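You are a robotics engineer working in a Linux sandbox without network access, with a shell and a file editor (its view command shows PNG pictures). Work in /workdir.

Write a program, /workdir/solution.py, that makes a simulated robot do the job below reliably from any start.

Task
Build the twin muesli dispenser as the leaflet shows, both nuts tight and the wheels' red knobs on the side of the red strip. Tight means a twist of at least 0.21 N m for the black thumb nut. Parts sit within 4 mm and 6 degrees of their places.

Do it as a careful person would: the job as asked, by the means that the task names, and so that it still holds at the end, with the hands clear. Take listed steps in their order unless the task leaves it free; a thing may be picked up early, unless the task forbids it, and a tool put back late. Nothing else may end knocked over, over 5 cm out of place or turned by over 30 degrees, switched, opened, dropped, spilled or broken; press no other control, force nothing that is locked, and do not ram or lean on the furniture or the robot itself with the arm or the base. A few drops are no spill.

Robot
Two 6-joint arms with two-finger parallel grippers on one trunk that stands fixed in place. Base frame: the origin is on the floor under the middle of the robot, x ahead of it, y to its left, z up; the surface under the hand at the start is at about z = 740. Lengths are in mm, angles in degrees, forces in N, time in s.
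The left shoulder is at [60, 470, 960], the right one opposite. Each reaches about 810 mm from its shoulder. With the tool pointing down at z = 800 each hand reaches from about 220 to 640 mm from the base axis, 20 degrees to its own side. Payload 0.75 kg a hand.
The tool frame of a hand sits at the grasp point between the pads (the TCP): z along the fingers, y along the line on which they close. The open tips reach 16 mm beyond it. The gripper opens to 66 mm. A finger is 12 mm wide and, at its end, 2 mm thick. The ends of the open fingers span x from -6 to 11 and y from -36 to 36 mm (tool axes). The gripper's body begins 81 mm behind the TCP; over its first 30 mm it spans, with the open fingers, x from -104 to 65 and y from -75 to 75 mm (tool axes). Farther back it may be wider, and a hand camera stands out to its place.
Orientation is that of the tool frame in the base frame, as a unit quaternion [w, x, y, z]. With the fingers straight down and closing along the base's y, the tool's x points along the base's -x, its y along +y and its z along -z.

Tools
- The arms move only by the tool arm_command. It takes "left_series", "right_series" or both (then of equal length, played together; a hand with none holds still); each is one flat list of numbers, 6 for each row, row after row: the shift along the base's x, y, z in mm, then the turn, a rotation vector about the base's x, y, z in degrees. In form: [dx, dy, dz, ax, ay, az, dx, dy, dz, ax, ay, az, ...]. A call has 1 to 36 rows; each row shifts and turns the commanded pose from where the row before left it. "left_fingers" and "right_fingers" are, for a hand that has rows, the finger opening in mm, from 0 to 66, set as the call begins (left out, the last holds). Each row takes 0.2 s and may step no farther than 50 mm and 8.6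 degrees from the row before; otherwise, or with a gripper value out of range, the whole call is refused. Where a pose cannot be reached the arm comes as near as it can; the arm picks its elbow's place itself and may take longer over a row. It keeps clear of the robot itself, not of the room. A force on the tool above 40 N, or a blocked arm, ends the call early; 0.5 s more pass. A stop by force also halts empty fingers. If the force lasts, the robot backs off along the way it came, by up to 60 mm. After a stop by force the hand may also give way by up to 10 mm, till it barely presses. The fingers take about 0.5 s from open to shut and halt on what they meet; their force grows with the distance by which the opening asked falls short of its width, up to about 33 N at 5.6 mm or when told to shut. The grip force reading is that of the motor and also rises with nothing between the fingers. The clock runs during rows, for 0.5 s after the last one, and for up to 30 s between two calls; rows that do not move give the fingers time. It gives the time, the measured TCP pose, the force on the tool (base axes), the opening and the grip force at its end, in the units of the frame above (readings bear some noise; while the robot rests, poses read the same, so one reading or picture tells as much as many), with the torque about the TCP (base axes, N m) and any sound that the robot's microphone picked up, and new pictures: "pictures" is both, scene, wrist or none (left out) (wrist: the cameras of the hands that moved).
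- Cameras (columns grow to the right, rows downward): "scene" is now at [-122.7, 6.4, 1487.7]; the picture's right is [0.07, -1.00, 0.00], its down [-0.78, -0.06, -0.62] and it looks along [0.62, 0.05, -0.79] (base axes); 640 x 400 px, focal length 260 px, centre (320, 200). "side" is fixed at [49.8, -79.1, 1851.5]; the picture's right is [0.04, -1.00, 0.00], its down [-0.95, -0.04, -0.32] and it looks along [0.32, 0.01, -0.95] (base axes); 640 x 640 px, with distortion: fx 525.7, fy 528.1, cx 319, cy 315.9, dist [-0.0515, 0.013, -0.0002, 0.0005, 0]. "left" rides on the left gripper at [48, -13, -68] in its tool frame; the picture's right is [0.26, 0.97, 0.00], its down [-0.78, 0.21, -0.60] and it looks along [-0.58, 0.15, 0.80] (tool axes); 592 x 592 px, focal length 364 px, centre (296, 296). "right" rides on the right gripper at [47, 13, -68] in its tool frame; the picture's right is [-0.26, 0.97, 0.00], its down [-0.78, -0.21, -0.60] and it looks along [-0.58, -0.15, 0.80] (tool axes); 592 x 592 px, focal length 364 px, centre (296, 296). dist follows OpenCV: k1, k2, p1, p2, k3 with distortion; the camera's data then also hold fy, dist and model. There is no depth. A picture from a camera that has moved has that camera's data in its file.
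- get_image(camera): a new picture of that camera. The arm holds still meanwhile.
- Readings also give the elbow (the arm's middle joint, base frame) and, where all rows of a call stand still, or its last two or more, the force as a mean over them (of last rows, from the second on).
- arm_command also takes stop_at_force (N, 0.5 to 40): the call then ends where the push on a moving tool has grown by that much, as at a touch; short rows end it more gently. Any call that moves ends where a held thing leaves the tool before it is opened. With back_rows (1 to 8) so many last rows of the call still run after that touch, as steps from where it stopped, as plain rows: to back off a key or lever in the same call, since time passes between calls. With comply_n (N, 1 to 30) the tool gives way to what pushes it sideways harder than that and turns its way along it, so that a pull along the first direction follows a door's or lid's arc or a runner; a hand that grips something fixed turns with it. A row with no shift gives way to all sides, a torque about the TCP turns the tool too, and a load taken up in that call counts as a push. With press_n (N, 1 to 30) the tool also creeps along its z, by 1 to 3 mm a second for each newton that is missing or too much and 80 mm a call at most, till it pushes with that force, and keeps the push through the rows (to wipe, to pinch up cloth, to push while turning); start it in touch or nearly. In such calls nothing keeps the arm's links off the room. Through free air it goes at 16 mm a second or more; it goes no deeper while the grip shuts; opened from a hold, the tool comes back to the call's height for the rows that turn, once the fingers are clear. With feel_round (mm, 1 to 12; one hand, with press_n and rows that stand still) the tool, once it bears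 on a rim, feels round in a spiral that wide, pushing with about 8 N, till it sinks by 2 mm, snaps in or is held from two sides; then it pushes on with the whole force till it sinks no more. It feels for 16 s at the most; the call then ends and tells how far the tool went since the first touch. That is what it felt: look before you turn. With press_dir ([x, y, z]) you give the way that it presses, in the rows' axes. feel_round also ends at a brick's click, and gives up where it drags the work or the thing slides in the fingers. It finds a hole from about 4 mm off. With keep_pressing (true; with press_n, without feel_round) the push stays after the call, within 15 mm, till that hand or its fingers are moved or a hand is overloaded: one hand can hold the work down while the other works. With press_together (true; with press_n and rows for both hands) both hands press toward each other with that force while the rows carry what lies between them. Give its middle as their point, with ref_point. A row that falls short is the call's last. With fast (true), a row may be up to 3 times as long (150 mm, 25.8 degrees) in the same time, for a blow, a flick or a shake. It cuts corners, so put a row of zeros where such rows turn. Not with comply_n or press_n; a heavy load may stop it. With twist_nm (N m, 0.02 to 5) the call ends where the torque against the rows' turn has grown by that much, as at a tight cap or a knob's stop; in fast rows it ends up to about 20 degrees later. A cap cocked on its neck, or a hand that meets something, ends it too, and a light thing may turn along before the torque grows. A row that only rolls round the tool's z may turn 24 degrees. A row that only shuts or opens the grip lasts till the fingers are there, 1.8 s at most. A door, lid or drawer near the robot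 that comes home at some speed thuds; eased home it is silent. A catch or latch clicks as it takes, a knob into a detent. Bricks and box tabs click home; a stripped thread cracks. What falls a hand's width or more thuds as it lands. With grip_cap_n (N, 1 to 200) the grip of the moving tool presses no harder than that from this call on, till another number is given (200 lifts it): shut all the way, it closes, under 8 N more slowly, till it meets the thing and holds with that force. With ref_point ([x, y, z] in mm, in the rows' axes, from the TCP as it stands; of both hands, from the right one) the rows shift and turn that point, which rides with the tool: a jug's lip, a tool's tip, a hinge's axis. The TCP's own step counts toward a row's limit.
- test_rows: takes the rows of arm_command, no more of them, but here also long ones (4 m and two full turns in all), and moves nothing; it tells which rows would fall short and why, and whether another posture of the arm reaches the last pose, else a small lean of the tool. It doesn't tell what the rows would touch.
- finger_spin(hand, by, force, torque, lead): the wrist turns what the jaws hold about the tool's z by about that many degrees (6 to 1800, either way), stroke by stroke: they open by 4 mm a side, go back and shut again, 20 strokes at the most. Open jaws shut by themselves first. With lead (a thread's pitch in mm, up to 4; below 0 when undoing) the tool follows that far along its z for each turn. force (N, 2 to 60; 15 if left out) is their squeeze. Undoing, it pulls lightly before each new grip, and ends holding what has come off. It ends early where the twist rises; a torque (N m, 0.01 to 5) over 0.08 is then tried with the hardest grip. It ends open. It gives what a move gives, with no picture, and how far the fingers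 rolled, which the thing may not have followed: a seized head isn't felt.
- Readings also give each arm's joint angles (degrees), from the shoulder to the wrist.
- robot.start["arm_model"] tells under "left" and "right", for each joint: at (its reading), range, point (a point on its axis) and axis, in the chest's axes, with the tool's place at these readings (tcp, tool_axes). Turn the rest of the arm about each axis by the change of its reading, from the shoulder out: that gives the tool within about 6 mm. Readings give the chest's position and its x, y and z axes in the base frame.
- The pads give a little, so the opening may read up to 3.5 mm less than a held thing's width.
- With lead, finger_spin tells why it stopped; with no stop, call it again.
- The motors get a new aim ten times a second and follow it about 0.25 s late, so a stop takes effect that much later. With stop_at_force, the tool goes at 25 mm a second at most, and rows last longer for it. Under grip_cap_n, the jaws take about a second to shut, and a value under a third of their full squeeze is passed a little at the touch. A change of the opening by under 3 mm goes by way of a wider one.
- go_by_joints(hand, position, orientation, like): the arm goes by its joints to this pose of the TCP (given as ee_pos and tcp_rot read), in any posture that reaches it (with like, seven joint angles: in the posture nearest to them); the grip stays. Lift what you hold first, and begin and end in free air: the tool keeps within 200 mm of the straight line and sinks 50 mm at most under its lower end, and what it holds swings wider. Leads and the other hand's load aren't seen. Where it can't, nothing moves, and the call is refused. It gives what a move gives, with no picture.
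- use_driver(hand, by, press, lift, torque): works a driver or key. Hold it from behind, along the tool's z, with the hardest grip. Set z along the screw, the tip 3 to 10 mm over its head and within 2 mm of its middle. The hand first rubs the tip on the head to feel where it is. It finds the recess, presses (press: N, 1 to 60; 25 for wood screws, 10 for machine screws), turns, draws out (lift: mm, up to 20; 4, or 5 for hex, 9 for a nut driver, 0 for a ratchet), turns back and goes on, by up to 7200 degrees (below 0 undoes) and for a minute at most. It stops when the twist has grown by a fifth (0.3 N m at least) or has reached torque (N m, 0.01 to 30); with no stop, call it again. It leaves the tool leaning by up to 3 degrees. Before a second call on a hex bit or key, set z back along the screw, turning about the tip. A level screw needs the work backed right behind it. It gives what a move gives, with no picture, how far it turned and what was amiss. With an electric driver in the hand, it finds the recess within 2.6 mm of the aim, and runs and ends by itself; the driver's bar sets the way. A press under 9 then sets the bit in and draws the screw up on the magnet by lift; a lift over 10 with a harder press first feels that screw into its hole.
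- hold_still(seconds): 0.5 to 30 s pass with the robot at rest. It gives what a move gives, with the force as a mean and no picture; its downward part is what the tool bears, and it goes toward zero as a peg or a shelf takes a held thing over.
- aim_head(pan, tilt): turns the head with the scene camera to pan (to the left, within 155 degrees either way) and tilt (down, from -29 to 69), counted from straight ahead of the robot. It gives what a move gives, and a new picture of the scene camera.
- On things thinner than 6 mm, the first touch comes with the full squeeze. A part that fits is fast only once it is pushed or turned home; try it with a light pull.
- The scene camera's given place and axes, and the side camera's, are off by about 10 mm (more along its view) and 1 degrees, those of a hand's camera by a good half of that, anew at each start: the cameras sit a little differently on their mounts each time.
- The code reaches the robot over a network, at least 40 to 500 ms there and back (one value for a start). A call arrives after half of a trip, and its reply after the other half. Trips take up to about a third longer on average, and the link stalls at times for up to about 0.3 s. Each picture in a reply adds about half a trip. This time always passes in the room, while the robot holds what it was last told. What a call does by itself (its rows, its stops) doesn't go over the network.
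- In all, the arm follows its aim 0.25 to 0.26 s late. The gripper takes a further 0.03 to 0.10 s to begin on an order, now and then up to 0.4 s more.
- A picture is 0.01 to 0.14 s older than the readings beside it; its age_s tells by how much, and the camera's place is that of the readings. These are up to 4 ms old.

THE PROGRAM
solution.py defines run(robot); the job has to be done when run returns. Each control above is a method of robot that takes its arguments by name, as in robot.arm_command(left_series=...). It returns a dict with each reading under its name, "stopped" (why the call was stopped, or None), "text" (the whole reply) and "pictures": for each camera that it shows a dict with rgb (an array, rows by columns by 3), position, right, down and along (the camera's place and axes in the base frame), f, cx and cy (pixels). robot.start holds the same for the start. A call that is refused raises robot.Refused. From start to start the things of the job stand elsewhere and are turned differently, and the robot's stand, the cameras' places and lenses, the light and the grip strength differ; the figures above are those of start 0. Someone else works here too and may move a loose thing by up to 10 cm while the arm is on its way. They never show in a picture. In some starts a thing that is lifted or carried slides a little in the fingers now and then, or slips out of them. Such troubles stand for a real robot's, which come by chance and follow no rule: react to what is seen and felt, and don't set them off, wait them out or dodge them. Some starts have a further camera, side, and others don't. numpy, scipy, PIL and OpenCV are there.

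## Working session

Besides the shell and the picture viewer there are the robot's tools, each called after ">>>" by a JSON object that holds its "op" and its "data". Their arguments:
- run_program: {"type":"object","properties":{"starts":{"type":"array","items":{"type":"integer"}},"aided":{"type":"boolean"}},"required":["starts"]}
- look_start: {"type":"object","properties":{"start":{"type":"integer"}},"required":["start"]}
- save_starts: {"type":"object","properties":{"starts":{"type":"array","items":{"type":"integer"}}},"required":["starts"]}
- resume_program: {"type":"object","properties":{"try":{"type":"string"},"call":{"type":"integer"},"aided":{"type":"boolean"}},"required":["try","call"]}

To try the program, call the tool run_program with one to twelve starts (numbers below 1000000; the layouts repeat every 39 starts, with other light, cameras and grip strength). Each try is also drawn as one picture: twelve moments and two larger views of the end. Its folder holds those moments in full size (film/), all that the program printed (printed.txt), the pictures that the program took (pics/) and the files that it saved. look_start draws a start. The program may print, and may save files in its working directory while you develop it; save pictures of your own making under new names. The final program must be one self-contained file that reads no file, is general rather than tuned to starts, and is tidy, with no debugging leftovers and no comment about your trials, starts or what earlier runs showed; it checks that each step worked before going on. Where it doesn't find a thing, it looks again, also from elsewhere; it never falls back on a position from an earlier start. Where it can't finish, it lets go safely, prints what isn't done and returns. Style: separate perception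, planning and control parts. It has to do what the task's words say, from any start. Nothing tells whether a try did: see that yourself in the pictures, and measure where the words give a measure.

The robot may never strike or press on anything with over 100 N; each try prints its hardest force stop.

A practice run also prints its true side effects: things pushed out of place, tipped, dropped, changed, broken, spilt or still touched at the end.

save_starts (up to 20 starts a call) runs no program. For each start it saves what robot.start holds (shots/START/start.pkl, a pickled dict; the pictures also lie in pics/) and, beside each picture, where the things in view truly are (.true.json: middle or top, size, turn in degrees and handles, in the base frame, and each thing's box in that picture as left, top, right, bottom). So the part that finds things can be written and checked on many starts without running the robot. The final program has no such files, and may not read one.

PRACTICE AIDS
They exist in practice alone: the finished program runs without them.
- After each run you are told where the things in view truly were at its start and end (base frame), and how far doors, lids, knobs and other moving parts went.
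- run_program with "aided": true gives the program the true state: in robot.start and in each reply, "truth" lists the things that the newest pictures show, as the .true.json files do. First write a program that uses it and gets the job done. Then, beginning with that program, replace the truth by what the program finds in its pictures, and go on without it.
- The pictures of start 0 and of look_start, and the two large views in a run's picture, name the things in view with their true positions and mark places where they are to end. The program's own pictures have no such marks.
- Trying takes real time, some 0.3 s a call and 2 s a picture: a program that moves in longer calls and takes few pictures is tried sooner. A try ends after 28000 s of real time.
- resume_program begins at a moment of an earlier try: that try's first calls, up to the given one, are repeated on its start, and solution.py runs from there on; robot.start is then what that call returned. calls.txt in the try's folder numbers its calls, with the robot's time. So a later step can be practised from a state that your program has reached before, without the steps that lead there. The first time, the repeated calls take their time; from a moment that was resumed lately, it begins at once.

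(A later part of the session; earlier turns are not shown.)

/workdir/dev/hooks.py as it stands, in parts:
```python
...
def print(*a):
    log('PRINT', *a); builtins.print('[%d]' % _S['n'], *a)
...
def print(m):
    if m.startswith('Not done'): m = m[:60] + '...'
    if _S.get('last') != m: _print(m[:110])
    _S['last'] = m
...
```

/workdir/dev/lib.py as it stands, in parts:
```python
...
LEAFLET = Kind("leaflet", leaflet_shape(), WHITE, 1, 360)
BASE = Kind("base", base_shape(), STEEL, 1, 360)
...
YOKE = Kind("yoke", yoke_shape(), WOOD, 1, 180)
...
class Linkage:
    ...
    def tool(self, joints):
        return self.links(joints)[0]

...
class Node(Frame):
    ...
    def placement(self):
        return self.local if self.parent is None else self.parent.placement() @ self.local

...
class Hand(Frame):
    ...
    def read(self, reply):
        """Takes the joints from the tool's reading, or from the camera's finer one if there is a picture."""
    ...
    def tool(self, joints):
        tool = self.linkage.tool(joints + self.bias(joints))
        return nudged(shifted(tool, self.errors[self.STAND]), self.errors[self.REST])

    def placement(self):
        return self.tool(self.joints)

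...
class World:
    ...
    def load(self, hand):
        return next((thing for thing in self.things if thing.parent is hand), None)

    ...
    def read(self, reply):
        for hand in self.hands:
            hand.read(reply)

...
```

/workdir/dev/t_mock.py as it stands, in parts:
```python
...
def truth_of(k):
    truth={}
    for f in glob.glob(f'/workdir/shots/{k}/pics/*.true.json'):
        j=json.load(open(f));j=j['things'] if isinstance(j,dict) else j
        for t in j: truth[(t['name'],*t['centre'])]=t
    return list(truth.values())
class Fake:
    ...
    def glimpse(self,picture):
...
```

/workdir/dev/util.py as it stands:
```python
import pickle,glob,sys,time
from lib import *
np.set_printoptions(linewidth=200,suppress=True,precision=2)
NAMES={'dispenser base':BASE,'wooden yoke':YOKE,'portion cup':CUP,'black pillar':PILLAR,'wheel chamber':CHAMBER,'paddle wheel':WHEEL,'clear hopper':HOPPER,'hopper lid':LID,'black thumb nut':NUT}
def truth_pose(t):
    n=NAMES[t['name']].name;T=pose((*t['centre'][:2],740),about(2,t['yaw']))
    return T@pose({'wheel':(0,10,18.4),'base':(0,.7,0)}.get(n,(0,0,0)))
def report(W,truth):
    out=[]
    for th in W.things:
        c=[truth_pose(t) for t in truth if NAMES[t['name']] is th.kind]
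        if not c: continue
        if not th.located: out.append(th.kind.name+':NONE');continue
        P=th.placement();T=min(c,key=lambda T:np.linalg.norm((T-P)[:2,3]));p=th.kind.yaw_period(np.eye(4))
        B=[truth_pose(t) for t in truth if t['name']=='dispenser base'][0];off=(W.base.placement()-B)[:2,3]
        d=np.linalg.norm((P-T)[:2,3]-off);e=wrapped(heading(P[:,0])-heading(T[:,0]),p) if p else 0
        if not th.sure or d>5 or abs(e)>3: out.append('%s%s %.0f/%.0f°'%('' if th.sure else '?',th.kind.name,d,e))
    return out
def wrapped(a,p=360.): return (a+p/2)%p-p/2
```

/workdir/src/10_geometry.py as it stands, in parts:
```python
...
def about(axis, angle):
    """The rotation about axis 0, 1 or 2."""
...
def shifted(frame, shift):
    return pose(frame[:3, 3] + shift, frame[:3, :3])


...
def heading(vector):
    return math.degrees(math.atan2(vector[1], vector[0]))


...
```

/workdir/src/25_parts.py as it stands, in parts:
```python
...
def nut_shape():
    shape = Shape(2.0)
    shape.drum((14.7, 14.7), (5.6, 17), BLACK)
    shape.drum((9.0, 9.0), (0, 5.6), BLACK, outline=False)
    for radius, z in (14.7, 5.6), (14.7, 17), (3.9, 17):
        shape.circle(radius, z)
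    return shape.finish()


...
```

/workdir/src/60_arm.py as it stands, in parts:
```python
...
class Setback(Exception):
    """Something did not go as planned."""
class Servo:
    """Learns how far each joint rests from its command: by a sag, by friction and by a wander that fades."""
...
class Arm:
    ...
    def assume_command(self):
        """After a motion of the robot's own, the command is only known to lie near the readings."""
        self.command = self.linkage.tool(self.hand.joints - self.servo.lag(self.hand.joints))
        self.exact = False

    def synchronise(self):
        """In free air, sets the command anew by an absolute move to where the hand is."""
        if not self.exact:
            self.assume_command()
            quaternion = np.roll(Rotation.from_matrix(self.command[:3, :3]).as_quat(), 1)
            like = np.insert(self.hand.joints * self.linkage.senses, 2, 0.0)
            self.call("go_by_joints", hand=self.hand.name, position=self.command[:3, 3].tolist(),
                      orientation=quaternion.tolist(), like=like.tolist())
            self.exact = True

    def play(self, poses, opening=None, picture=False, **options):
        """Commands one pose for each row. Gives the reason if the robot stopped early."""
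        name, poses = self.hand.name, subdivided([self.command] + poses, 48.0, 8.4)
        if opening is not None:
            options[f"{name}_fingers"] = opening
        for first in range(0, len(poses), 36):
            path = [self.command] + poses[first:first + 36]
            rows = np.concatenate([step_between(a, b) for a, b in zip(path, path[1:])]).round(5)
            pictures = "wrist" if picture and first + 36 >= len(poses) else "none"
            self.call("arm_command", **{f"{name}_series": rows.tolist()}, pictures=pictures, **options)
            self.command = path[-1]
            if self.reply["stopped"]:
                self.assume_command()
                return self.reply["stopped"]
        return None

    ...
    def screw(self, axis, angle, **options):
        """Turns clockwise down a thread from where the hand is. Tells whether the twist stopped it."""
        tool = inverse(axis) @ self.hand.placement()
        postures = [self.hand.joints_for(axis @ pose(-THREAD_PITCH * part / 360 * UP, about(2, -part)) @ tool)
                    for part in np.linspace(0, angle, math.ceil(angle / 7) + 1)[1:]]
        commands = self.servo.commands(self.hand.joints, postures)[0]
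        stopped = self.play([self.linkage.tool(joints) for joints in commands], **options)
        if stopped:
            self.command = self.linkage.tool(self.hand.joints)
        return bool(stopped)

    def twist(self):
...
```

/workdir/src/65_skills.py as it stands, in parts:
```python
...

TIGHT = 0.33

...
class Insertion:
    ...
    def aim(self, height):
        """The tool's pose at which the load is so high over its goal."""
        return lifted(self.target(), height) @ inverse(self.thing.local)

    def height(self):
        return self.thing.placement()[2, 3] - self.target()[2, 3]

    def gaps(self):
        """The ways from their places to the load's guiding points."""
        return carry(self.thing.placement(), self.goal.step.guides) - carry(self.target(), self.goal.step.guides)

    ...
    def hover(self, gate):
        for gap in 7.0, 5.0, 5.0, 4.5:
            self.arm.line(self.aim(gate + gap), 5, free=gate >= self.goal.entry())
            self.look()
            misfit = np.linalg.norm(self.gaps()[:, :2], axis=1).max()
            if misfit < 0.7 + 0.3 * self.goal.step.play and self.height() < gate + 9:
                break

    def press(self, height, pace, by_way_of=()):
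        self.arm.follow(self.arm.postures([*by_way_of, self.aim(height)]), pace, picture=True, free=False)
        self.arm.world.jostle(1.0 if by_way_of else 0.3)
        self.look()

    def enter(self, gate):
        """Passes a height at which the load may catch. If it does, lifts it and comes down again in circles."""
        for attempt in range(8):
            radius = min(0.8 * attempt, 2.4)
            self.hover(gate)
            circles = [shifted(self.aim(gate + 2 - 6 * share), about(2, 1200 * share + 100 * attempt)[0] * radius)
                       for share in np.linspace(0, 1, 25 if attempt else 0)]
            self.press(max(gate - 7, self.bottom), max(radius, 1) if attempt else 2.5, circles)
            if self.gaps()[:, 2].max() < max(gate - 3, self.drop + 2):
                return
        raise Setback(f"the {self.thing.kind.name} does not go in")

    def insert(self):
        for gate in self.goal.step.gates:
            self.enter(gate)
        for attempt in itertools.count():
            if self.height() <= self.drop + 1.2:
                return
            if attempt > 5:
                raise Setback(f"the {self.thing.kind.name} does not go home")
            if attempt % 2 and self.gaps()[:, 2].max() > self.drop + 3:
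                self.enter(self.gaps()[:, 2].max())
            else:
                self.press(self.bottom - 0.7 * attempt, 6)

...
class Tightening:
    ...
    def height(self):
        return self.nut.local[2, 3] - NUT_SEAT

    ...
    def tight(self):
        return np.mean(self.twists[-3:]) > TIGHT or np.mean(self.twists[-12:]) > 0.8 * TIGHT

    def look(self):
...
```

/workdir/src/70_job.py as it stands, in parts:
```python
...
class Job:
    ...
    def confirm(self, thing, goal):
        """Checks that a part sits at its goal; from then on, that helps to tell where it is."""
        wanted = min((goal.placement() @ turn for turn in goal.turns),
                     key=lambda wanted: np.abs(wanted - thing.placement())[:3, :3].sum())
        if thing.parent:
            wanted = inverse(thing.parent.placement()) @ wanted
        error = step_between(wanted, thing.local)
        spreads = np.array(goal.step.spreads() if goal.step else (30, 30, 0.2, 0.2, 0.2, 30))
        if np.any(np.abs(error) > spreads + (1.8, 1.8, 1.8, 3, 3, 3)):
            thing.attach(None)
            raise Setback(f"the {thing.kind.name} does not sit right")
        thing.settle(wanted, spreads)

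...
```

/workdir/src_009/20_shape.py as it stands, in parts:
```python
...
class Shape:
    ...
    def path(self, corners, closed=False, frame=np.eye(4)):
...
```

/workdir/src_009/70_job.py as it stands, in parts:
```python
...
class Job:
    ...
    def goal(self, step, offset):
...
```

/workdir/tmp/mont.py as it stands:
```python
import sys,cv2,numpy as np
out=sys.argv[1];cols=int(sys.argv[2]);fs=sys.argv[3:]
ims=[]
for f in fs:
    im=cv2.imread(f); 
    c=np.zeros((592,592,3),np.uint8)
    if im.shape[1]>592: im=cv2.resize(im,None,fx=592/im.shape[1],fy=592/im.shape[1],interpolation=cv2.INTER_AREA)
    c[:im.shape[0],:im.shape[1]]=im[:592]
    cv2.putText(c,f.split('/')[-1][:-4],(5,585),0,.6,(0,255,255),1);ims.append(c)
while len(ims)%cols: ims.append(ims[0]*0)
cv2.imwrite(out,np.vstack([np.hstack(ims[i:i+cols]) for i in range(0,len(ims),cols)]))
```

```bash
cd /workdir; cat dev/hooks.py dev/t_mock.py; cat dev/force.py tmp/few.py; ls runs
```

```text
# ===== development hooks =====
import pickle, time, traceback, builtins, os, re, io, zlib, base64
np.set_printoptions(linewidth=200, suppress=True, precision=1)
_F = None; _TRUTH = {}
_S = dict(t=0, n=0, truth=[], k=0)
def log(*a):
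    builtins.print('[%d %.0fs]' % (_S['n'], _S['t']), *a, file=_F, flush=True)
def print(*a):
    log('PRINT', *a); builtins.print('[%d]' % _S['n'], *a)
_NAMES = {'dispenser base': BASE, 'wooden yoke': YOKE, 'portion cup': CUP, 'black pillar': PILLAR, 'wheel chamber': CHAMBER, 'paddle wheel': WHEEL, 'clear hopper': HOPPER, 'hopper lid': LID, 'black thumb nut': NUT}
class Proxy:
    def __init__(s, robot): s._r = robot; s.start = robot.start; s.Refused = robot.Refused
    def __getattr__(s, name):
        f = getattr(s._r, name)
        def g(**kw):
            _S['n'] += 1
            if _S['t'] > _S['limit']: raise Overtime()
            try: r = f(**kw)
            except Exception as e:
                log('REFUSED', name, e); raise
            _S['t'] = r.get('time', _S['t']); _S['r'] = r
            if r.get('pictures') and 'truth' in r: _S['truth'] = r['truth']; _TRUTH[_S['n']] = r['truth']
            extra = [l for l in r['text'].split('\n') if not re.match(r'(left_|right_|time:|chest|head pan|truth|(left|right) joints allow)', l) and l.strip()]
            if extra or r.get('stopped'): log('TEXT', name, ' / '.join(extra)[:400], '| stopped:', r.get('stopped'))
            if any('heard' in l for l in extra): builtins.print('[%d]' % _S['n'], [l for l in extra if 'heard' in l])
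            return r
        return g
def _ids():
    ids = {('kind', k.name): k for k in KINDS}; ids.update({('shape', k.name): k.shape for k in KINDS})
    ids.update({('step', i): s for i, s in enumerate(STEPS)})
    ids.update({('class', n): c for n, c in globals().items() if isinstance(c, type) and c.__module__ == Kind.__module__})
    return ids
def _dump(job):
    ids = {id(v): k for k, v in _ids().items()}; ids[id(job.robot)] = ('robot',)
    for a in job.arms.values(): ids[id(a.reply)] = ('reply',)
    for a in job.arms.values():
        if a.picture is not None: ids[id(a.picture)] = ('none',)
    class P(pickle.Pickler):
        def persistent_id(s, o): return ids.get(id(o))
    b = io.BytesIO(); P(b).dump(job); open('state%03d.bin' % _S['n'], 'wb').write(zlib.compress(b.getvalue()))
def _load(data, robot):
    ids = _ids(); ids.update({('robot',): robot, ('reply',): robot and robot.start, ('none',): None})
    class U(pickle.Unpickler):
        def persistent_load(s, k): return ids[k]
    return U(io.BytesIO(zlib.decompress(data))).load()
def _overlay(W, hand, picture, things, name):
    view = W.view(picture, hand.camera); im = picture['rgb'][..., ::-1].copy()
    for t in things:
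        T = t.seen_from(hand.camera)[0]; o = Outline(view, t.shape, T, W.around(t, hand.camera))
        if len(o) < 3: continue
        o.search(T, 3); w = o.misfit(T, 1.2)[1] / o.weights
        for p, k in zip(view.project(carry(T, o.points)), w): cv2.circle(im, tuple(np.rint(p * 4).astype(int)), 3, (0, 255, 0) if k > .3 else (0, 0, 255), -1, cv2.LINE_AA, 2)
    cv2.imwrite(name, im, [cv2.IMWRITE_JPEG_QUALITY, 85])
_correct = Belief.correct
def correct(self, node, camera, s):
    if isinstance(node, Thing) and s.edges: _S.setdefault('c', []).append('%s%s %.2f/%d/%.0f' % ('*' if node.held() else '', node.kind.name[:3], s.support, s.edges, s.surprise))
    return _correct(self, node, camera, s)
Belief.correct = correct
_wider = World.sight_wider
def sight_wider(self, view, camera, thing, sighting, *a):
    r = _wider(self, view, camera, thing, sighting, *a)
    if r is not sighting: _S.setdefault('c', []).append('WIDE(%.2f)' % (sighting.support if sighting else 0))
    return r
World.sight_wider = sight_wider
_look = World.look
def look(self, hand, picture, *a, **kw):
    _S['c'] = []; t0 = time.process_time(); seen = _look(self, hand, picture, *a, **kw); load = self.load(hand); txt = ''
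    if load:
        g = _S.get('goal')
        if g is not None and np.linalg.norm((g() - load.placement())[:2, 3]) < 15: txt += ' off%s' % step_between(g(), load.placement())
        if _S.get('grip') is not None: txt += ' inhand%s' % step_between(pose(PAD), load.local @ _S['grip'].tool @ pose(PAD))
    elif _S.get('thing') is not None and _S.get('grip') is not None:
        th = _S['thing']
        if th.parent is None or th.kind is NUT: txt += ' togo%s' % step_between(hand.placement() @ pose(PAD), th.placement() @ _S['grip'].tool @ pose(PAD))
        if th.kind is NUT and th.parent is self.base: txt += ' h %.2f base %s' % (th.local[2, 3] - NUT_SEAT, np.r_[self.base.local[:2, 3], heading(self.base.local[:, 0])])
    log(' look', hand.name[0], ' '.join(_S['c']), txt, 'F%s' % np.array(_S['r'][hand.name + '_wrist_force']).round(), 'op', hand.opening, 'unsure %s' % [t.kind.name for t in self.unsure()] if self.unsure() else '', '%.1fs' % (time.process_time() - t0))
    _overlay(self, hand, picture, set(seen) | ({load} if load else set()) | {t for t in (a[0] if a else ()) if t is not None and t.located}, 'o%03d.jpg' % _S['n'])
    return seen
World.look = look
_glimpse = World.glimpse
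def glimpse(self, picture):
    un = self.unsure(); _glimpse(self, picture)
    log('GLIMPSE', ['%s %s %.0f' % (t.kind.name, t.centre().round(), lean(t.local)) if t.located else t.kind.name + ' NONE' for t in un])
    if len(un) < 6: log('  TRUE', [(t['name'], t['centre'], t['yaw'], t['tilt']) for t in _S['truth'] if _NAMES.get(t['name']) in [u.kind for u in un]])
World.glimpse = glimpse
_pick = pick
def pick(arm, thing, grip):
    _S.update(thing=thing, grip=grip, goal=None); T = grip.tool
    log('PICK', thing.kind.name, arm.hand.name, thing.centre(), 'lean %.0f' % lean(thing.placement()), 'tilt %.0f' % (180 - lean(thing.placement() @ T)), 'drop', grip.drop, 'q', arm.hand.joints)
    return _pick(arm, thing, grip)
_init = Insertion.__init__
def init(self, arm, goal, turn):
    _init(self, arm, goal, turn); _S.update(goal=self.target)
Insertion.__init__ = init
_press = Insertion.press
def press(self, height, pace, by_way_of=()):
    _press(self, height, pace, by_way_of); log('  PRESS', self.thing.kind.name, 'to %.1f %s -> h %.1f' % (height, 'circles' if by_way_of else '', self.height()), self.gaps()[:, 2] if self.goal.step else '')
Insertion.press = press
_confirm = Job.confirm
def confirm(self, thing, goal):
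    log('PLACED', thing.kind.name, 'table' if goal.step is None else '', step_between(goal.placement(), thing.placement())); _S.update(thing=None, goal=None)
    return _confirm(self, thing, goal)
Job.confirm = confirm
_tighten = Tightening.run
def tighten(self):
    arm, nut, stroke = self.arm, self.nut, self.stroke
    _S.update(thing=nut, grip=stroke.grip, goal=None); log('TIGHTEN', arm.hand.name, 'tilt %.0f' % (180 - lean(stroke.grip.tool)), 'angle', stroke.angle, 'q', arm.hand.joints)
    _tighten(self); _S.update(thing=None); builtins.print('[%d] twists' % _S['n'], ' '.join('%.2f' % t for t in self.twists[-4:]))
Tightening.run = tighten
_screw = Arm.screw
def screw(self, axis, angle, **kw):
    q = self.hand.joints
    if _S.get('yaws') and self.twist() > 0.1: kw['picture'] = True
    r = _screw(self, axis, angle, **kw)
    yaw = [t['yaw'] for t in _S['truth'] if 'nut' in t['name'] and np.linalg.norm(np.array(t['centre']) - axis[:3, 3]) < 50] if kw.get('picture') else ''
    log('  SCREW %.0f -> roll %.1f twist %.2f' % (angle, self.hand.joints[5] - q[5], self.twist()), 'op', self.hand.opening, yaw)
    return r
Arm.screw = screw
_print = print
def print(m):
    if m.startswith('Not done'): m = m[:60] + '...'
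    if _S.get('last') != m: _print(m[:110])
    _S['last'] = m
class Overtime(BaseException): pass
_S['limit'] = 2100
def _dumping(name):
    f = getattr(Job, name)
    def g(self, *a):
        log('STATE', name, *map(str, a)); _dump(self); return f(self, *a)
    setattr(Job, name, g)
for _n in 'install', 'fasten', 'clear_hands': _dumping(_n)
_prep = Planner.preparation
def preparation(self, agenda, settled):
    t0 = time.process_time(); r = _prep(self, agenda, settled)
    log('PREPARE', r and (r[0].kind.name, r[0].centre(), r[1].local[:3, 3]), '%.0fs' % (time.process_time() - t0)); return r
Planner.preparation = preparation
_learn = Servo.learn
_SERVO = []
def learn(self, errors, ways):
    _SERVO.append((_S['n'], self.linkage.senses[0], errors, ways, self.learned.copy())); return _learn(self, errors, ways)
Servo.learn = learn
_run = run
def run(robot):
    global _F
    _F = open('log.txt', 'w'); t0 = time.time()
    try: _run(Proxy(robot))
    except (Exception, Overtime) as e:
        log('EXC', traceback.format_exc()); builtins.print('EXC', repr(e))
    pickle.dump(_SERVO, open('servo.pkl', 'wb')); pickle.dump(_TRUTH, open('truth.pkl', 'wb'))
    builtins.print('calls', _S['n'], 'sim %.0f real %.0f cpu %.0f' % (_S['t'], time.time() - t0, time.process_time()))
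# Logic test: ideal robot, belief = truth. usage: t_mock.py [drop=kind:rest] N...
import json,os
from util import *
import lib
LF={0:(647,-23,-3),1:(669,-55,7),10:(694,-26,8),11:(711,138,5),13:(686,-84,7),14:(746,-33,0),18:(752,49,-8),21:(611,62,7),24:(642,24,8),25:(676,161,3),27:(717,-6,-2),5:(695,-5,1)}
def truth_of(k):
    truth={}
    for f in glob.glob(f'/workdir/shots/{k}/pics/*.true.json'):
        j=json.load(open(f));j=j['things'] if isinstance(j,dict) else j
        for t in j: truth[(t['name'],*t['centre'])]=t
    return list(truth.values())
class Fake:
    class Refused(Exception): pass
    def __init__(s,k,drop):
        s.k=k;s.start=pickle.load(open(f'/workdir/shots/{k}/start.pkl','rb'));s.r={a:b for a,b in s.start.items() if a!='pictures'};s.cmd={};s.rows=0;s.calls=0;s.drop=drop;s.fallen={};s.rng=np.random.default_rng(k)
    def reply(s,name,stopped=None):
        arm=[a for a in s.job.arms.values() if a.hand.name==name][0];L=arm.linkage;q=L.joints(s.cmd[name]);q=q+Servo.SAG*L.loads(q);T=L.tool(q)
        assert L.room(q)>-9,('limit',q)
        s.r[name+'_ee_pos']=T[:3,3];s.r[name+'_tcp_rot']=np.roll(Rotation.from_matrix(T[:3,:3]).as_quat(),1);s.r['stopped']=stopped;s.calls+=1
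        return dict(s.r)
    def go_by_joints(s,hand,position,orientation,like):
        s.cmd[hand]=pose(position,Rotation.from_quat(np.roll(orientation,-1)).as_matrix());return s.reply(hand)
    def aim_head(s,pan,tilt): return dict(s.r,pictures={'scene':None})
    def arm_command(s,pictures,twist_nm=None,**kw):
        name='left' if 'left_series' in kw else 'right';arm=[a for a in s.job.arms.values() if a.hand.name==name][0]
        rows=np.reshape(kw[name+'_series'],(-1,6));assert len(rows)<=36 and np.linalg.norm(rows[:,:3],axis=1).max()<=50 and np.linalg.norm(rows[:,3:],axis=1).max()<=8.6,rows
        if name not in s.cmd: s.cmd[name]=arm.command
        s.rows+=len(rows)+3
        for r in rows: s.cmd[name]=nudged(s.cmd[name],r)
        o=kw.get(name+'_fingers')
        if o is not None: s.r[name+'_opening']=o if o else arm.grip.width-0.5;s.r[name+'_ft_torque']=[0,0,0]
        if s.r[name+'_opening']<30 and arm.grip and not s.job.world.load(arm.hand):
            nut=min(s.job.world.all(NUT),key=lambda n:np.linalg.norm(n.centre()-s.cmd[name][:3,3]))
            if nut.parent and nut.local[2,3]<NUT_SEAT+0.01: s.r[name+'_ft_torque']=[0,0,0.5]
        load=s.job.world.load(arm.hand)
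        if s.drop and load and load.kind.name==s.drop[0] and len(rows)>9:
            rest=load.kind.rests[int(s.drop[1])];s.drop=None;s.r[name+'_opening']=0.1
            spots=s.job.planner.free_spots(load);spots=spots[np.argsort(np.linalg.norm(spots-s.home[load][:3,3],axis=1))[:12]]
            g=list(s.job.planner.stops(load,spots,rest));s.fallen[load]=g[s.rng.integers(len(g))].local
            return s.reply(name,'the held thing left the tool')
        return s.reply(name)
def main(k,drop):
    R=Fake(k,drop);job=R.job=Job(R);W=job.world;out=[];t0=time.time()
    def glimpse(self,picture):
        if not self.base.located:
            for t in truth_of(k):
                th=[x for x in W.all(NAMES[t['name']]) if not x.located][0];th.local=truth_pose(t);th.located=th.sure=True
            lf=W.all(LEAFLET)[0];x,y,a=LF.get(k,(max([640]+[t.local[0,3]+65 for t in W.things if t.located and abs(t.local[1,3])<230]),0,0));lf.local=pose((x,y,740),about(2,a));lf.located=lf.sure=True
            for th in W.things:
                if not th.located: th.local=pose((600,520*(1 if W.all(th.kind)[0].local[1,3]<0 else -1),740))@th.kind.rests[0];th.located=th.sure=True;out.append('made:'+th.kind.name)
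            R.home={t:t.local for t in W.things}
        for th,T in R.fallen.items(): th.reset(T,np.zeros(6));th.located=th.sure=True;th.lost=False
        R.fallen={}
    World.glimpse=glimpse
    World.look=lambda self,hand,picture,focus=():{t for t in self.things if t.located}
    Node.loosen=lambda *a:None
    def confirm(self,thing,goal):
        w=min((goal.placement()@t for t in goal.turns),key=lambda w:np.abs(w-thing.placement())[:3,:3].sum());thing.reset(inverse(thing.parent.placement())@w if thing.parent else w,np.zeros(6),thing.parent)
        if not goal.step: out.append('R'+thing.kind.name[:3])
    Job.confirm=confirm
    lib.print=lambda m:out.append('\n     '+m[:150]) if '\n     '+m[:150] not in out else None
    def tighten(self):
        out.append('s%.0f/%d'%(180-lean(self.stroke.grip.tool),self.stroke.angle));TG(self)
    Tightening.run=tighten
    job.run()
    print('%2d'%k,'calls',R.calls,'sim %.0f'%(R.rows*.2),'cpu %.0f'%(time.time()-t0),' '.join(out),flush=True)
TG=Tightening.run
if __name__=='__main__':
    drop=None
    for a in sys.argv[1:]:
        if a.startswith('drop='): drop=a[5:].split(':')
        else: main(int(a),drop)

# forced drops: FORCE maps a start's key to {(kind name, nth carry to the dispenser)}
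_follow = Arm.follow
def follow(self, waypoints, pace, opening=None, picture=False, free=True):
    load = self.world.load(self.hand)
    if '_plan' not in _S:
        key = tuple(np.rint(self.robot.start['left_ee_pos']).astype(int).tolist())
        _S['_plan'] = dict(FORCE.get(KEYS.get(key), {})); _S['_carried'] = collections.Counter(); _S['_rng'] = np.random.default_rng([abs(k) for k in key] + [SEED])
    if load and self.grip and pace == 30:
        name = load.kind.name; _S['_carried'][name] += 1
        if _S['_carried'][name] in _S['_plan'].get(name, ()):
            commands, ways = self.servo.commands(self.hand.joints, self.paced(waypoints, pace))
            poses = [self.linkage.tool(j) for j in commands]; k = max(1, int(_S['_rng'].uniform(0.0, 0.85) * len(poses)))
            self.play(poses[:k]); log('FORCED DROP', name, 'at row', k, 'of', len(poses), load.centre()); builtins.print('[%d] FORCED' % _S['n'], name, k, len(poses))
            self.play(poses[k:k + 3] or [self.command], opening=min(66, self.grip.width + 12)); self.play([self.command] * 3, opening=0)
            raise Setback('forced drop')
    return _follow(self, waypoints, pace, opening, picture, free)
Arm.follow = follow

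PATIENCE = 4; SEED = 1; _S['yaws'] = True
B = dict(chamber=[2], wheel=[2], hopper=[2], lid=[2]); C = dict(wheel=[2], hopper=[2], lid=[2]); D = dict(hopper=[1], lid=[1])
FORCE = {4: B, 7: B, 8: C, 16: C, 20: D, 23: D}
002_start1
004_start0
005_start0
006_start0
007_start0
008_start0
008_start1
008_start10
008_start11
008_start13
008_start14
008_start18
008_start21
008_start24
008_start25
008_start27
008_start5
009_start20
009_start22
009_start4
009_start6
010_start22
010_start4
011_start4
012_start0
012_start1
012_start10
012_start18
012_start2
012_start22
012_start3
012_start6
013_start0
013_start1
013_start10
013_start18
013_start2
013_start22
013_start3
013_start6
014_start0
014_start1
014_start10
014_start11
014_start16
014_start20
014_start23
014_start25
014_start4
014_start5
014_start7
014_start8
```

```bash
cd /workdir; cp -r src src_014; python - <<'EOF'
import re
def sub(f, a, b, n=1):
    s=open(f).read(); assert s.count(a)>=1, (f,a); assert n!=1 or s.count(a)==1,(f,a,s.count(a)); open(f,'w').write(s.replace(a,b))
# nut model
sub('src/25_parts.py','for radius, z in (14.7, 5.6), (14.7, 17), (3.9, 17):','for radius, z in (9.0, 0), (14.7, 5.6), (14.7, 17), (3.9, 17):')
# arm: command drift
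sub('src/60_arm.py','''        self.exact = False

    def synchronise(self):
        """In free air, sets the command anew by an absolute move to where the hand is."""
        if not self.exact:
            self.assume_command()
''','''        self.trusted_rows = 0

    def synchronise(self):
        """In free air, sets the command anew by an absolute move to where the hand is, if it may have drifted."""
        if self.trusted_rows <= 0:
            self.servo = Servo(self.linkage)
            self.assume_command()
''')
sub('src/60_arm.py','            self.exact = True\n','            self.trusted_rows = 1200\n')
sub('src/60_arm.py','''            self.command = path[-1]
''','''            self.command, self.trusted_rows = path[-1], self.trusted_rows - len(path)
''')
sub('src/60_arm.py','''            self.command = self.linkage.tool(self.hand.joints)
        return bool(stopped)''','''            self.command = self.linkage.tool(self.hand.joints)
        self.trusted_rows = 0
        return bool(stopped)''')
# insertion
sub('src/65_skills.py','''        for attempt in range(8):
            radius = min(0.8 * attempt, 2.4)
            self.hover(gate)
            circles = [shifted(self.aim(gate + 2 - 6 * share), about(2, 1200 * share + 100 * attempt)[0] * radius)
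                       for share in np.linspace(0, 1, 25 if attempt else 0)]
            self.press(max(gate - 7, self.bottom), max(radius, 1) if attempt else 2.5, circles)
            if self.gaps()[:, 2].max() < max(gate - 3, self.drop + 2):
                return
''','''        centre = np.zeros(3)
        for attempt in range(8):
            radius = min(0.8 * attempt, 2.4)
            self.hover(gate)
            circles = [shifted(self.aim(gate + 1 - 4 * share), centre + radius * about(2, 1200 * share + attempt)[0])
                       for share in np.linspace(0, 1, 25 if attempt else 0)]
            self.press(max(gate - 7, self.bottom), max(radius, 1) if attempt else 2.5, circles)
            if self.gaps()[:, 2].max() < max(gate - 3, gate / 2, self.drop + 2.5):
                return
            centre = np.clip(-0.4 * self.gaps().mean(0), -1.5, 1.5) * (1, 1, 0)
''')
sub('src/65_skills.py','about(2, 1200 * share + attempt)[0]','about(2, 1200 * share)[0]')
sub('src/65_skills.py','''            if self.height() <= self.drop + 1.2:
                return
            if attempt > 5:
                raise Setback(f"the {self.thing.kind.name} does not go home")
            if attempt % 2 and self.gaps()[:, 2].max() > self.drop + 3:
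                self.enter(self.gaps()[:, 2].max())
''','''            highest = self.gaps()[:, 2].max()
            if self.height() <= self.drop + 1.8 + 0.4 * attempt:
                return
            if attempt > 4:
                raise Setback(f"the {self.thing.kind.name} does not go home")
            if attempt % 2 and highest > self.drop + 3:
                self.enter(min([gate for gate in self.goal.step.gates if gate > highest - 1] + [highest + 8]))
''')
sub('src/65_skills.py','''        return np.mean(self.twists[-3:]) > TIGHT or np.mean(self.twists[-12:]) > 0.8 * TIGHT
''','''        latest = np.sort(self.twists[-12:])
        return latest[-3:].mean() > TIGHT or latest.mean() > 0.8 * TIGHT
''')
sub('src/65_skills.py','TIGHT = 0.33','TIGHT = 0.335')
sub('src/70_job.py','spreads + (1.8, 1.8, 1.8, 3, 3, 3)','spreads + (1.8, 1.8, 2.5, 3, 3, 3)')
EOF
cat src/10_geometry.py src/20_shape.py
```

```text
# ---------------------------------------------------------------------------
# Geometry: a pose is a 4 x 4 matrix, lengths are in mm and angles in degrees
# ---------------------------------------------------------------------------

def turn(vector):
    """The rotation matrix of a rotation vector."""
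    return Rotation.from_rotvec(np.array(vector, float), degrees=True).as_matrix()


def turn_vector(matrix):
    return Rotation.from_matrix(matrix).as_rotvec(degrees=True)


def about(axis, angle):
    """The rotation about axis 0, 1 or 2."""
    c, s = math.cos(math.radians(angle)), math.sin(math.radians(angle))
    i, j = (axis + 1) % 3, (axis + 2) % 3
    matrix = np.eye(3)
    matrix[i, i], matrix[i, j], matrix[j, i], matrix[j, j] = c, -s, s, c
    return matrix


def pose(position=(0, 0, 0), rotation=None):
    matrix = np.eye(4)
    matrix[:3, 3] = position
    if rotation is not None:
        matrix[:3, :3] = rotation
    return matrix


def inverse(frame):
    return pose(-frame[:3, :3].T @ frame[:3, 3], frame[:3, :3].T)


def carry(frame, points):
    """Points given in a frame, as seen from outside it."""
    return np.asarray(points, float) @ frame[:3, :3].T + frame[:3, 3]


def nudged(frame, step):
    """The frame shifted by step[:3] and turned about its own origin by step[3:]."""
    return pose(frame[:3, 3] + step[:3], turn(step[3:]) @ frame[:3, :3])


def step_between(start, end):
    return np.r_[end[:3, 3] - start[:3, 3], turn_vector(end[:3, :3] @ start[:3, :3].T)]


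def subdivided(frames, shift, angle):
    """The frames after the first, with more in between so that no step shifts or turns farther than this."""
    path = []
    for start, end in zip(frames, frames[1:]):
        step = step_between(start, end)
        count = math.ceil(max(np.linalg.norm(step[:3]) / shift, np.linalg.norm(step[3:]) / angle, 1))
        path += [nudged(start, step * k / count) for k in range(1, count)] + [end]
    return path


def lever(offset):
    """The matrix that takes a frame's small step to the step of a point at this offset from its origin."""
    matrix = np.eye(6)
    matrix[:3, 3:] = np.radians(np.cross(np.eye(3), offset)).T
    return matrix


def both(rotation):
    """The matrix that turns both halves of a step."""
    return np.kron(np.eye(2), rotation)


def shifted(frame, shift):
    return pose(frame[:3, 3] + shift, frame[:3, :3])


def spun(axis, angle):
    return pose(rotation=about(axis, angle))


def unit(vectors):
    vectors = np.asarray(vectors, float)
    return vectors / np.maximum(np.linalg.norm(vectors, axis=-1, keepdims=True), 1e-9)


def pointing(start, end):
    """A frame at the start whose z axis points to the end."""
    x, y, z = unit(end - start)
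    return pose(start, about(2, heading((x, y))) @ about(1, heading((z, math.hypot(x, y)))))


def heading(vector):
    return math.degrees(math.atan2(vector[1], vector[0]))


def lean(frame):
    """The angle between the frame's z axis and the vertical."""
    return math.degrees(math.acos(np.clip(frame[2, 2], -1, 1)))


# ---------------------------------------------------------------------------
# Models of the things: convex solids, and the edges that a camera can see
# ---------------------------------------------------------------------------

MAT, WHITE, BLACK, RED, WOOD, STEEL, CLEAR, UNKNOWN = range(8)


def wireframe(corners, faces, spacing=6.0):
    """Points along the edges of a convex solid."""
    corners = corners[ConvexHull(corners).vertices]
    touching = (np.abs(corners @ faces[:, :3].T + faces[:, 3]) < 0.05).astype(int)
    points = [corners]
    for i, j in zip(*np.nonzero(np.triu(touching @ touching.T >= 2, 1))):
        count = math.ceil(np.linalg.norm(corners[j] - corners[i]) / spacing)
        points.append(np.linspace(corners[i], corners[j], count + 1)[1:-1])
    points = np.vstack(points)
    return points[np.unique(np.rint(points / 2.5), axis=0, return_index=True)[1]]


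def pair(half):
    return -half, half


class Shape:
    """A rigid thing, made of convex solids."""

    def __init__(self, spacing=2.5):
        self.spacing = spacing
        self.solids, self.materials, self.cones = [], [], []
        self.points, self.tangents = np.zeros((0, 3)), np.zeros((0, 3))

    def solid(self, corners, material):
        self.solids.append(np.array(corners, float))
        self.materials.append(material)

    def block(self, xs, ys, zs, material, frame=np.eye(4)):
        self.solid(carry(frame, list(itertools.product(xs, ys, zs))), material)

    def drum(self, radii, heights, material, bore=None, frame=np.eye(4), outline=True):
        """A cylinder or cone along z, hollow if the radii of a bore are given."""
        count = 16
        angles = np.linspace(0, 2 * np.pi, count + 1)

        def rim(radius, z):
            return carry(frame, np.c_[radius * np.cos(angles), radius * np.sin(angles), np.full(count + 1, z)])

        outer = [rim(r, z) for r, z in zip(radii, heights)]
        if bore is None:
            self.solid(np.vstack(outer), material)
        else:
            inner = [rim(r / math.cos(np.pi / count), z) for r, z in zip(bore, heights)]
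            for k in range(count):
                self.solid(np.vstack([ring[k:k + 2] for ring in outer + inner]), material)
        if outline:
            self.cones.append((frame, radii, heights))

    def path(self, corners, closed=False, frame=np.eye(4)):
        corners = carry(frame, corners)
        if closed:
            corners = np.vstack([corners, corners[:1]])
        for a, b in zip(corners, corners[1:]):
            count = max(1, int(np.linalg.norm(b - a) / self.spacing))
            shares = (np.arange(count)[:, None] + 0.5) / count
            self._add(a + shares * (b - a), np.tile(unit(b - a), (count, 1)))

    def rectangle(self, xs, ys, z):
        self.path([(xs[0], ys[0], z), (xs[1], ys[0], z), (xs[1], ys[1], z), (xs[0], ys[1], z)], closed=True)

    def uprights(self, xs, ys, zs):
        for x, y in itertools.product(xs, ys):
            self.path([(x, y, zs[0]), (x, y, zs[1])])

    def circle(self, radius, z, frame=np.eye(4)):
        count = max(14, int(2 * np.pi * radius / self.spacing))
        a = np.arange(count) * 2 * np.pi / count
        self._add(carry(frame, np.c_[radius * np.cos(a), radius * np.sin(a), np.full(count, z)]),
                  np.c_[-np.sin(a), np.cos(a), np.zeros(count)] @ frame[:3, :3].T)

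    def _add(self, points, tangents):
        self.points = np.vstack([self.points, points])
        self.tangents = np.vstack([self.tangents, tangents])

    def finish(self):
        faces = [np.unique(ConvexHull(s).equations.round(4), axis=0) for s in self.solids]
        self.skin = np.vstack([wireframe(s, f) for s, f in zip(self.solids, faces)])
        self.planes = np.vstack(faces)
        self.first_plane = np.cumsum([0] + [len(f) for f in faces[:-1]])
        self.materials = np.array(self.materials)
        self.corners = np.vstack(self.solids)
        self.hull = self.corners[ConvexHull(self.corners).vertices]
        self.low, self.high = self.corners.min(0), self.corners.max(0)
        self.middle = (self.low + self.high) / 2
        self.radius = np.linalg.norm(self.corners - self.middle, axis=1).max()
        return self

    def edges(self, eye):
        """Points and tangents of the fixed edges, and of the round sides' outlines as seen from the eye."""
        points, tangents = [self.points], [self.tangents]
        for frame, (r0, r1), (z0, z1) in self.cones:
            x, y, z = carry(inverse(frame), eye)
            share = (r0 + (r1 - r0) * (z - z0) / (z1 - z0)) / max(math.hypot(x, y), 1e-6)
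            if abs(share) > 0.95:
                continue
            count = max(1, int((z1 - z0) / self.spacing))
            for angle in math.atan2(y, x) + math.acos(share) * np.array([-1, 1]):
                c, s = math.cos(angle), math.sin(angle)
                a, b = carry(frame, [(r0 * c, r0 * s, z0), (r1 * c, r1 * s, z1)])
                points.append(a + (np.arange(count)[:, None] + 0.5) / count * (b - a))
                tangents.append(np.tile(unit(b - a), (count, 1)))
        return np.vstack(points), np.vstack(tangents)

    def cast(self, eye, rays, margin=0.0, tinted=False):
        """Distance and material of the first opaque solid along each unit ray, the solids grown by the margin.

        If tinted, a clear solid counts where there is no opaque one.
        """
        depth, material = np.full(len(rays), np.inf), np.full(len(rays), UNKNOWN)
        towards = self.middle - eye
        near = np.nonzero(towards @ towards - (rays @ towards) ** 2 < (self.radius + abs(margin) + 1) ** 2)[0]
        if len(near) == 0:
            return depth, material
        gaps = (margin - self.planes[:, 3] - self.planes[:, :3] @ eye).astype(np.float32)[:, None]
        slopes = (self.planes[:, :3] @ rays[near].T).astype(np.float32)
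        slopes[np.abs(slopes) < 1e-7] = 1e-7
        crossing = gaps / slopes
        enter = np.maximum.reduceat(np.where(slopes < 0, crossing, 0), self.first_plane)
        leave = np.minimum.reduceat(np.where(slopes > 0, crossing, np.inf), self.first_plane)
        enter[enter >= leave] = np.inf
        clear = (self.materials == CLEAR)[:, None]
        if not tinted:
            enter[clear[:, 0]] = np.inf
        first = (enter + 1e4 * clear).argmin(0)
        depth[near] = enter[first, np.arange(len(near))]
        material[near] = np.where(np.isfinite(depth[near]), self.materials[first], UNKNOWN)
        return depth, material

    def clearance(self, points):
        """A lower bound of each point's distance from the solids; below zero inside them."""
        heights = self.planes[:, :3] @ points.T + self.planes[:, 3:]
        return np.maximum.reduceat(heights, self.first_plane).min(0)
```

```bash
cd /workdir; cat src/32_survey.py; cat dev/util.py; ls shots/12/pics shots/21/pics
```

```text
# ---------------------------------------------------------------------------
# Perception: finding things on the mat by their colours
# ---------------------------------------------------------------------------

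# For each material: the logarithms of its lightness, blueness and redness beside the mat's, then their spreads.
TINTS = np.array([
    [-0.05, 0.0, 0.0, 0.25, 0.045, 0.04],
    [0.03, -0.31, 0.0, 0.32, 0.065, 0.04],
    [-1.2, -0.17, 0.0, 0.38, 0.18, 0.06],
    [-0.5, -1.25, 0.45, 0.40, 0.35, 0.18],
    [-0.15, -0.88, -0.04, 0.35, 0.16, 0.06],
    [-0.08, -0.31, 0.0, 0.30, 0.06, 0.04],
    [-0.15, -0.16, 0.0, 0.22, 0.055, 0.04],
])


@dataclass
class Find:
    kind: Kind
    placement: np.ndarray
    gain: float = 0.0
    quality: float = 0.0


class Survey:
    """Explains a picture's colours as things that rest on the mat. Poses are in the robot's frame."""

    def __init__(self, view, camera):
        self.view, self.camera = view, camera
        self.step = max(1, round(2.2 * view.focal / (camera[2, 3] - TABLE)))
        size = view.size // self.step
        width, height = size * self.step
        rgb, hidden = (cv2.resize(image[:height, :width], size, interpolation=cv2.INTER_AREA)
                       for image in (view.rgb, view.hidden.astype(np.float32)))
        cells = np.moveaxis(np.indices(size[::-1])[::-1], 0, -1)
        self.rays = view.rays(self.pixel(cells.reshape(-1, 2))).reshape(*size[::-1], 3) @ camera[:3, :3].T
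        self.fits = self.material_fits(rgb, (hidden == 0) & (self.rays[..., 2] < -0.2))
        self.explained = self.fits[MAT].copy()
        self.depth = np.full(size[::-1], np.inf)

    def pixel(self, cells):
        return (cells + 0.5) * self.step - 0.5

    def cell(self, points):
        return (self.view.project(carry(inverse(self.camera), points)) + 0.5) / self.step - 0.5

    def point_at(self, cell, height):
        ray = self.camera[:3, :3] @ self.view.rays(self.pixel(np.array([cell])))[0]
        return self.camera[:3, 3] + ray * (height - self.camera[2, 3]) / min(ray[2], -0.05)

    def material_fits(self, rgb, shown):
        """For each material, how well it fits each pixel; all zero off the mat."""
        r, g, b = np.moveaxis(np.log(rgb + 8), -1, 0)
        tints = np.stack([np.log(rgb.mean(-1) + 8), b - r, r - g + 0.5 * (b - r)], -1)
        lit = shown & (tints[..., 0] > 3.7)
        self.mat = np.zeros(shown.shape, np.uint8)
        if lit.sum() < 100:
            return np.zeros((len(TINTS), *shown.shape), np.float32)
        blue = (lit & (tints[..., 1] > np.percentile(tints[lit, 1], 96) - 0.1)).astype(np.uint8)
        blue = cv2.morphologyEx(blue, cv2.MORPH_OPEN, disc(2))
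        if blue.any():
            tints -= np.median(tints[blue > 0], 0)
            cv2.fillConvexPoly(self.mat, cv2.convexHull(cv2.findNonZero(blue)), 1)
        self.mat = cv2.erode(self.mat, disc(1)) * shown
        distances = (((tints - TINTS[:, None, None, :3]) / TINTS[:, None, None, 3:]) ** 2).sum(-1)
        return (np.log(np.exp(-distances / 2) + 0.02) * self.mat).astype(np.float32)

    def render(self, shape, placement):
        """The part of the picture that a thing covers, with the depths and materials there; or None."""
        corners = self.cell(carry(placement, shape.hull))
        low = np.maximum(np.floor(corners.min(0)), 0).astype(int)
        high = np.minimum(np.ceil(corners.max(0)) + 1, self.depth.shape[::-1]).astype(int)
        if np.any(high <= low):
            return None
        window = slice(low[1], high[1]), slice(low[0], high[0])
        rays = self.rays[window]
        depth, material = shape.cast(carry(inverse(placement), self.camera[:3, 3]),
                                     rays.reshape(-1, 3) @ placement[:3, :3], tinted=True)
        return window, depth.reshape(rays.shape[:2]), material.reshape(rays.shape[:2])

    def changes(self, shape, placement):
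        """The pixels at which a thing would show, its depth there and how well it would fit them."""
        drawn = self.render(shape, placement)
        if drawn is None:
            return (np.zeros(0, int),) * 2, np.zeros(0), np.zeros(0), 0
        window, depth, material = drawn
        shows = (depth < self.depth[window]) & ((material != CLEAR) | np.isinf(self.depth[window]))
        rows, columns = np.nonzero(shows & (self.mat[window] > 0))
        where = rows + window[0].start, columns + window[1].start
        material = material[rows, columns]
        depth = np.where(material == CLEAR, 1e6, depth[rows, columns])
        return where, depth, self.fits[(material, *where)], np.isfinite(drawn[1]).sum()

    def explain(self, shape, placement):
        where, depth, fits, _ = self.changes(shape, placement)
        self.depth[where], self.explained[where] = depth, np.maximum(fits, -0.5)

    def weigh(self, find):
        where, _, fits, area = self.changes(find.kind.shape, find.placement)
        find.gain = float((fits - self.explained[where]).sum())
        find.quality = find.gain / max(len(fits), 0.4 * area, 8)
        return find

    def slide(self, kind, placement, reach):
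        """Shifts a thing over the table, within the reach in cells, to where it explains the most."""
        drawn = self.render(kind.shape, placement)
        if drawn is None:
            return Find(kind, placement, -np.inf)
        (rows, columns), depth, material = drawn
        height, width = self.depth.shape
        around = np.ix_(np.clip(np.arange(rows.start - reach, rows.stop + reach), 0, height - 1),
                        np.clip(np.arange(columns.start - reach, columns.stop + reach), 0, width - 1))
        middle = carry(placement, kind.shape.middle)
        free = self.depth[around] > np.linalg.norm(middle - self.camera[:3, 3])
        gains = np.zeros((2 * reach + 1,) * 2, np.float32)
        for m in np.unique(material[np.isfinite(depth)]):
            evidence = (self.fits[m][around] - self.explained[around]) * free
            gains += cv2.matchTemplate(evidence, (material == m).astype(np.float32), cv2.TM_CCORR)
        _, gain, _, peak = cv2.minMaxLoc(gains)
        moved = self.point_at(self.cell(middle) + peak - reach, middle[2])
        return Find(kind, shifted(placement, moved - middle), gain)

    def seeds(self, kind, count):
        """Cells amid unexplained patches of the kind's material."""
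        evidence = np.maximum(self.fits[kind.material] - self.explained, 0)
        width = 0.25 * np.median(np.ptp(kind.shape.hull, axis=0)) / 3.0
        smooth = cv2.GaussianBlur(evidence, (0, 0), max(width, 1.5))
        rows, columns = np.nonzero((smooth == cv2.dilate(smooth, disc(int(width) + 3))) & (smooth > 0.6))
        order = np.argsort(-smooth[rows, columns])[:count]
        return np.c_[columns, rows][order]

    def turned(self, find, yaws, reach):
        """The best of a find's poses after some turns about its middle, each with a slide by a share of its size."""
        middle = pose(carry(find.placement, find.kind.shape.middle))
        distance = np.linalg.norm((middle - self.camera)[:3, 3])
        cells = int(reach * find.kind.shape.radius * self.view.focal / self.step / distance) + 2
        poses = [middle @ spun(2, yaw) @ inverse(middle) @ find.placement for yaw in yaws]
        return max((self.slide(find.kind, placement, cells) for placement in poses), key=lambda found: found.gain)

    def fit(self, kind, rest, cell):
        """The best pose of a resting thing that covers this cell."""
        middle = carry(rest, kind.shape.middle)
        find = Find(kind, pose(self.point_at(cell, TABLE + middle[2]) - middle) @ rest)
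        period, step = kind.yaw_period(rest), min(30.0, 1800 / kind.shape.radius)
        find = self.turned(find, [0] if kind is LEAFLET else np.arange(0, period or 1, step), 0.7)
        return self.weigh(self.turned(find, [0], 0.2))

    def polish(self, find):
        period, step = find.kind.yaw_period(find.placement), min(30.0, 1800 / find.kind.shape.radius)
        for change in (step, step, step / 2, step / 4, step / 8) if period else (0,):
            find = self.turned(find, {-change, 0, change}, 0.2)
        return self.weigh(find)

    def search(self, wanted, fallen, accept):
        """Offers things of the wanted kinds, which are listed once for each; the large ones first."""
        wanted = list(wanted)
        for group in [LEAFLET], [BASE], [YOKE], KINDS[3:], KINDS[3:]:
            offers = [self.fit(kind, rest, cell) for kind in group if kind in wanted
                      for cell in self.seeds(kind, 3 if kind.count == 1 else 10)
                      for rest in kind.rests[:None if kind in fallen else 1]]
            while offers := [o for o in map(self.weigh, offers) if o.kind in wanted and o.quality > 0.8]:
                offers.sort(key=lambda offer: offer.gain * offer.quality)
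                best = self.polish(offers.pop())
                if accept(best):
                    wanted.remove(best.kind)
                    self.explain(best.kind.shape, best.placement)


import pickle,glob,sys,time
from lib import *
np.set_printoptions(linewidth=200,suppress=True,precision=2)
NAMES={'dispenser base':BASE,'wooden yoke':YOKE,'portion cup':CUP,'black pillar':PILLAR,'wheel chamber':CHAMBER,'paddle wheel':WHEEL,'clear hopper':HOPPER,'hopper lid':LID,'black thumb nut':NUT}
def truth_pose(t):
    n=NAMES[t['name']].name;T=pose((*t['centre'][:2],740),about(2,t['yaw']))
    return T@pose({'wheel':(0,10,18.4),'base':(0,.7,0)}.get(n,(0,0,0)))
def report(W,truth):
    out=[]
    for th in W.things:
        c=[truth_pose(t) for t in truth if NAMES[t['name']] is th.kind]
        if not c: continue
        if not th.located: out.append(th.kind.name+':NONE');continue
        P=th.placement();T=min(c,key=lambda T:np.linalg.norm((T-P)[:2,3]));p=th.kind.yaw_period(np.eye(4))
        B=[truth_pose(t) for t in truth if t['name']=='dispenser base'][0];off=(W.base.placement()-B)[:2,3]
        d=np.linalg.norm((P-T)[:2,3]-off);e=wrapped(heading(P[:,0])-heading(T[:,0]),p) if p else 0
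        if not th.sure or d>5 or abs(e)>3: out.append('%s%s %.0f/%.0f°'%('' if th.sure else '?',th.kind.name,d,e))
    return out
def wrapped(a,p=360.): return (a+p/2)%p-p/2
shots/12/pics:
000_left.json
000_left.png
000_left.true.json
000_right.json
000_right.png
000_right.true.json
000_scene.json
000_scene.png
000_scene.true.json
000_side.json
000_side.png
000_side.true.json

shots/21/pics:
000_left.json
000_left.png
000_left.true.json
000_right.json
000_right.png
000_right.true.json
000_scene.json
000_scene.png
000_scene.true.json
000_side.json
000_side.png
000_side.true.json
```

```bash
cd /workdir; python tmp/mont.py tmp/m.png 2 shots/12/pics/000_side.png shots/21/pics/000_side.png shots/12/pics/000_scene.png shots/21/pics/000_scene.png; cd dev; python - <<'EOF'
from t_mock import *
for k in 12,21:
    print(k,[(t['name'].split()[-1],t['centre'][:2],t['yaw']) for t in truth_of(k)])
    S=pickle.load(open(f'/workdir/shots/{k}/start.pkl','rb'))
    W=World(S); W.glimpse(S['pictures']['scene'])
    print([(t.kind.name,t.placement()[:2,3].round(),round(heading(t.placement()[:,0]))) for t in W.things if t.located and t.kind in (LEAFLET,BASE,YOKE)])
EOF
```

```text
12 [('base', [479.0, 47.0], -90.0), ('yoke', [595.0, 85.0], -91.0), ('cup', [459.0, 279.0], 24.0), ('pillar', [650.0, 314.0], -73.0), ('chamber', [336.0, 67.0], 174.0), ('wheel', [342.0, 306.0], -129.0), ('hopper', [561.0, 380.0], 176.0), ('lid', [462.0, 503.0], -98.0), ('cup', [311.0, -322.0], -28.0), ('pillar', [490.0, -237.0], 66.0), ('chamber', [599.0, -236.0], 129.0), ('wheel', [302.0, -452.0], 19.0), ('hopper', [564.0, -471.0], 147.0), ('lid', [445.0, -421.0], -85.0), ('nut', [715.0, 435.0], 97.0), ('nut', [438.0, -214.0], 158.0)]
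[('leaflet', array([443.,  97.]), -6)]
21 [('base', [376.0, 105.0], -97.0), ('yoke', [221.0, 98.0], -93.0), ('cup', [374.0, 350.0], -100.0), ('pillar', [602.0, 489.0], -164.0), ('chamber', [536.0, 150.0], 72.0), ('wheel', [219.0, 318.0], -59.0), ('hopper', [511.0, 355.0], -139.0), ('lid', [402.0, 532.0], 148.0), ('cup', [290.0, -341.0], 81.0), ('pillar', [499.0, -24.0], -121.0), ('chamber', [448.0, -120.0], -31.0), ('wheel', [335.0, -249.0], -73.0), ('hopper', [531.0, -246.0], -74.0), ('lid', [313.0, -454.0], -108.0), ('nut', [265.0, 422.0], 71.0), ('nut', [274.0, -155.0], 21.0)]
[('leaflet', array([637.,  76.]), 5), ('base', array([397., 115.]), -99), ('yoke', array([241., 111.]), 87)]
```

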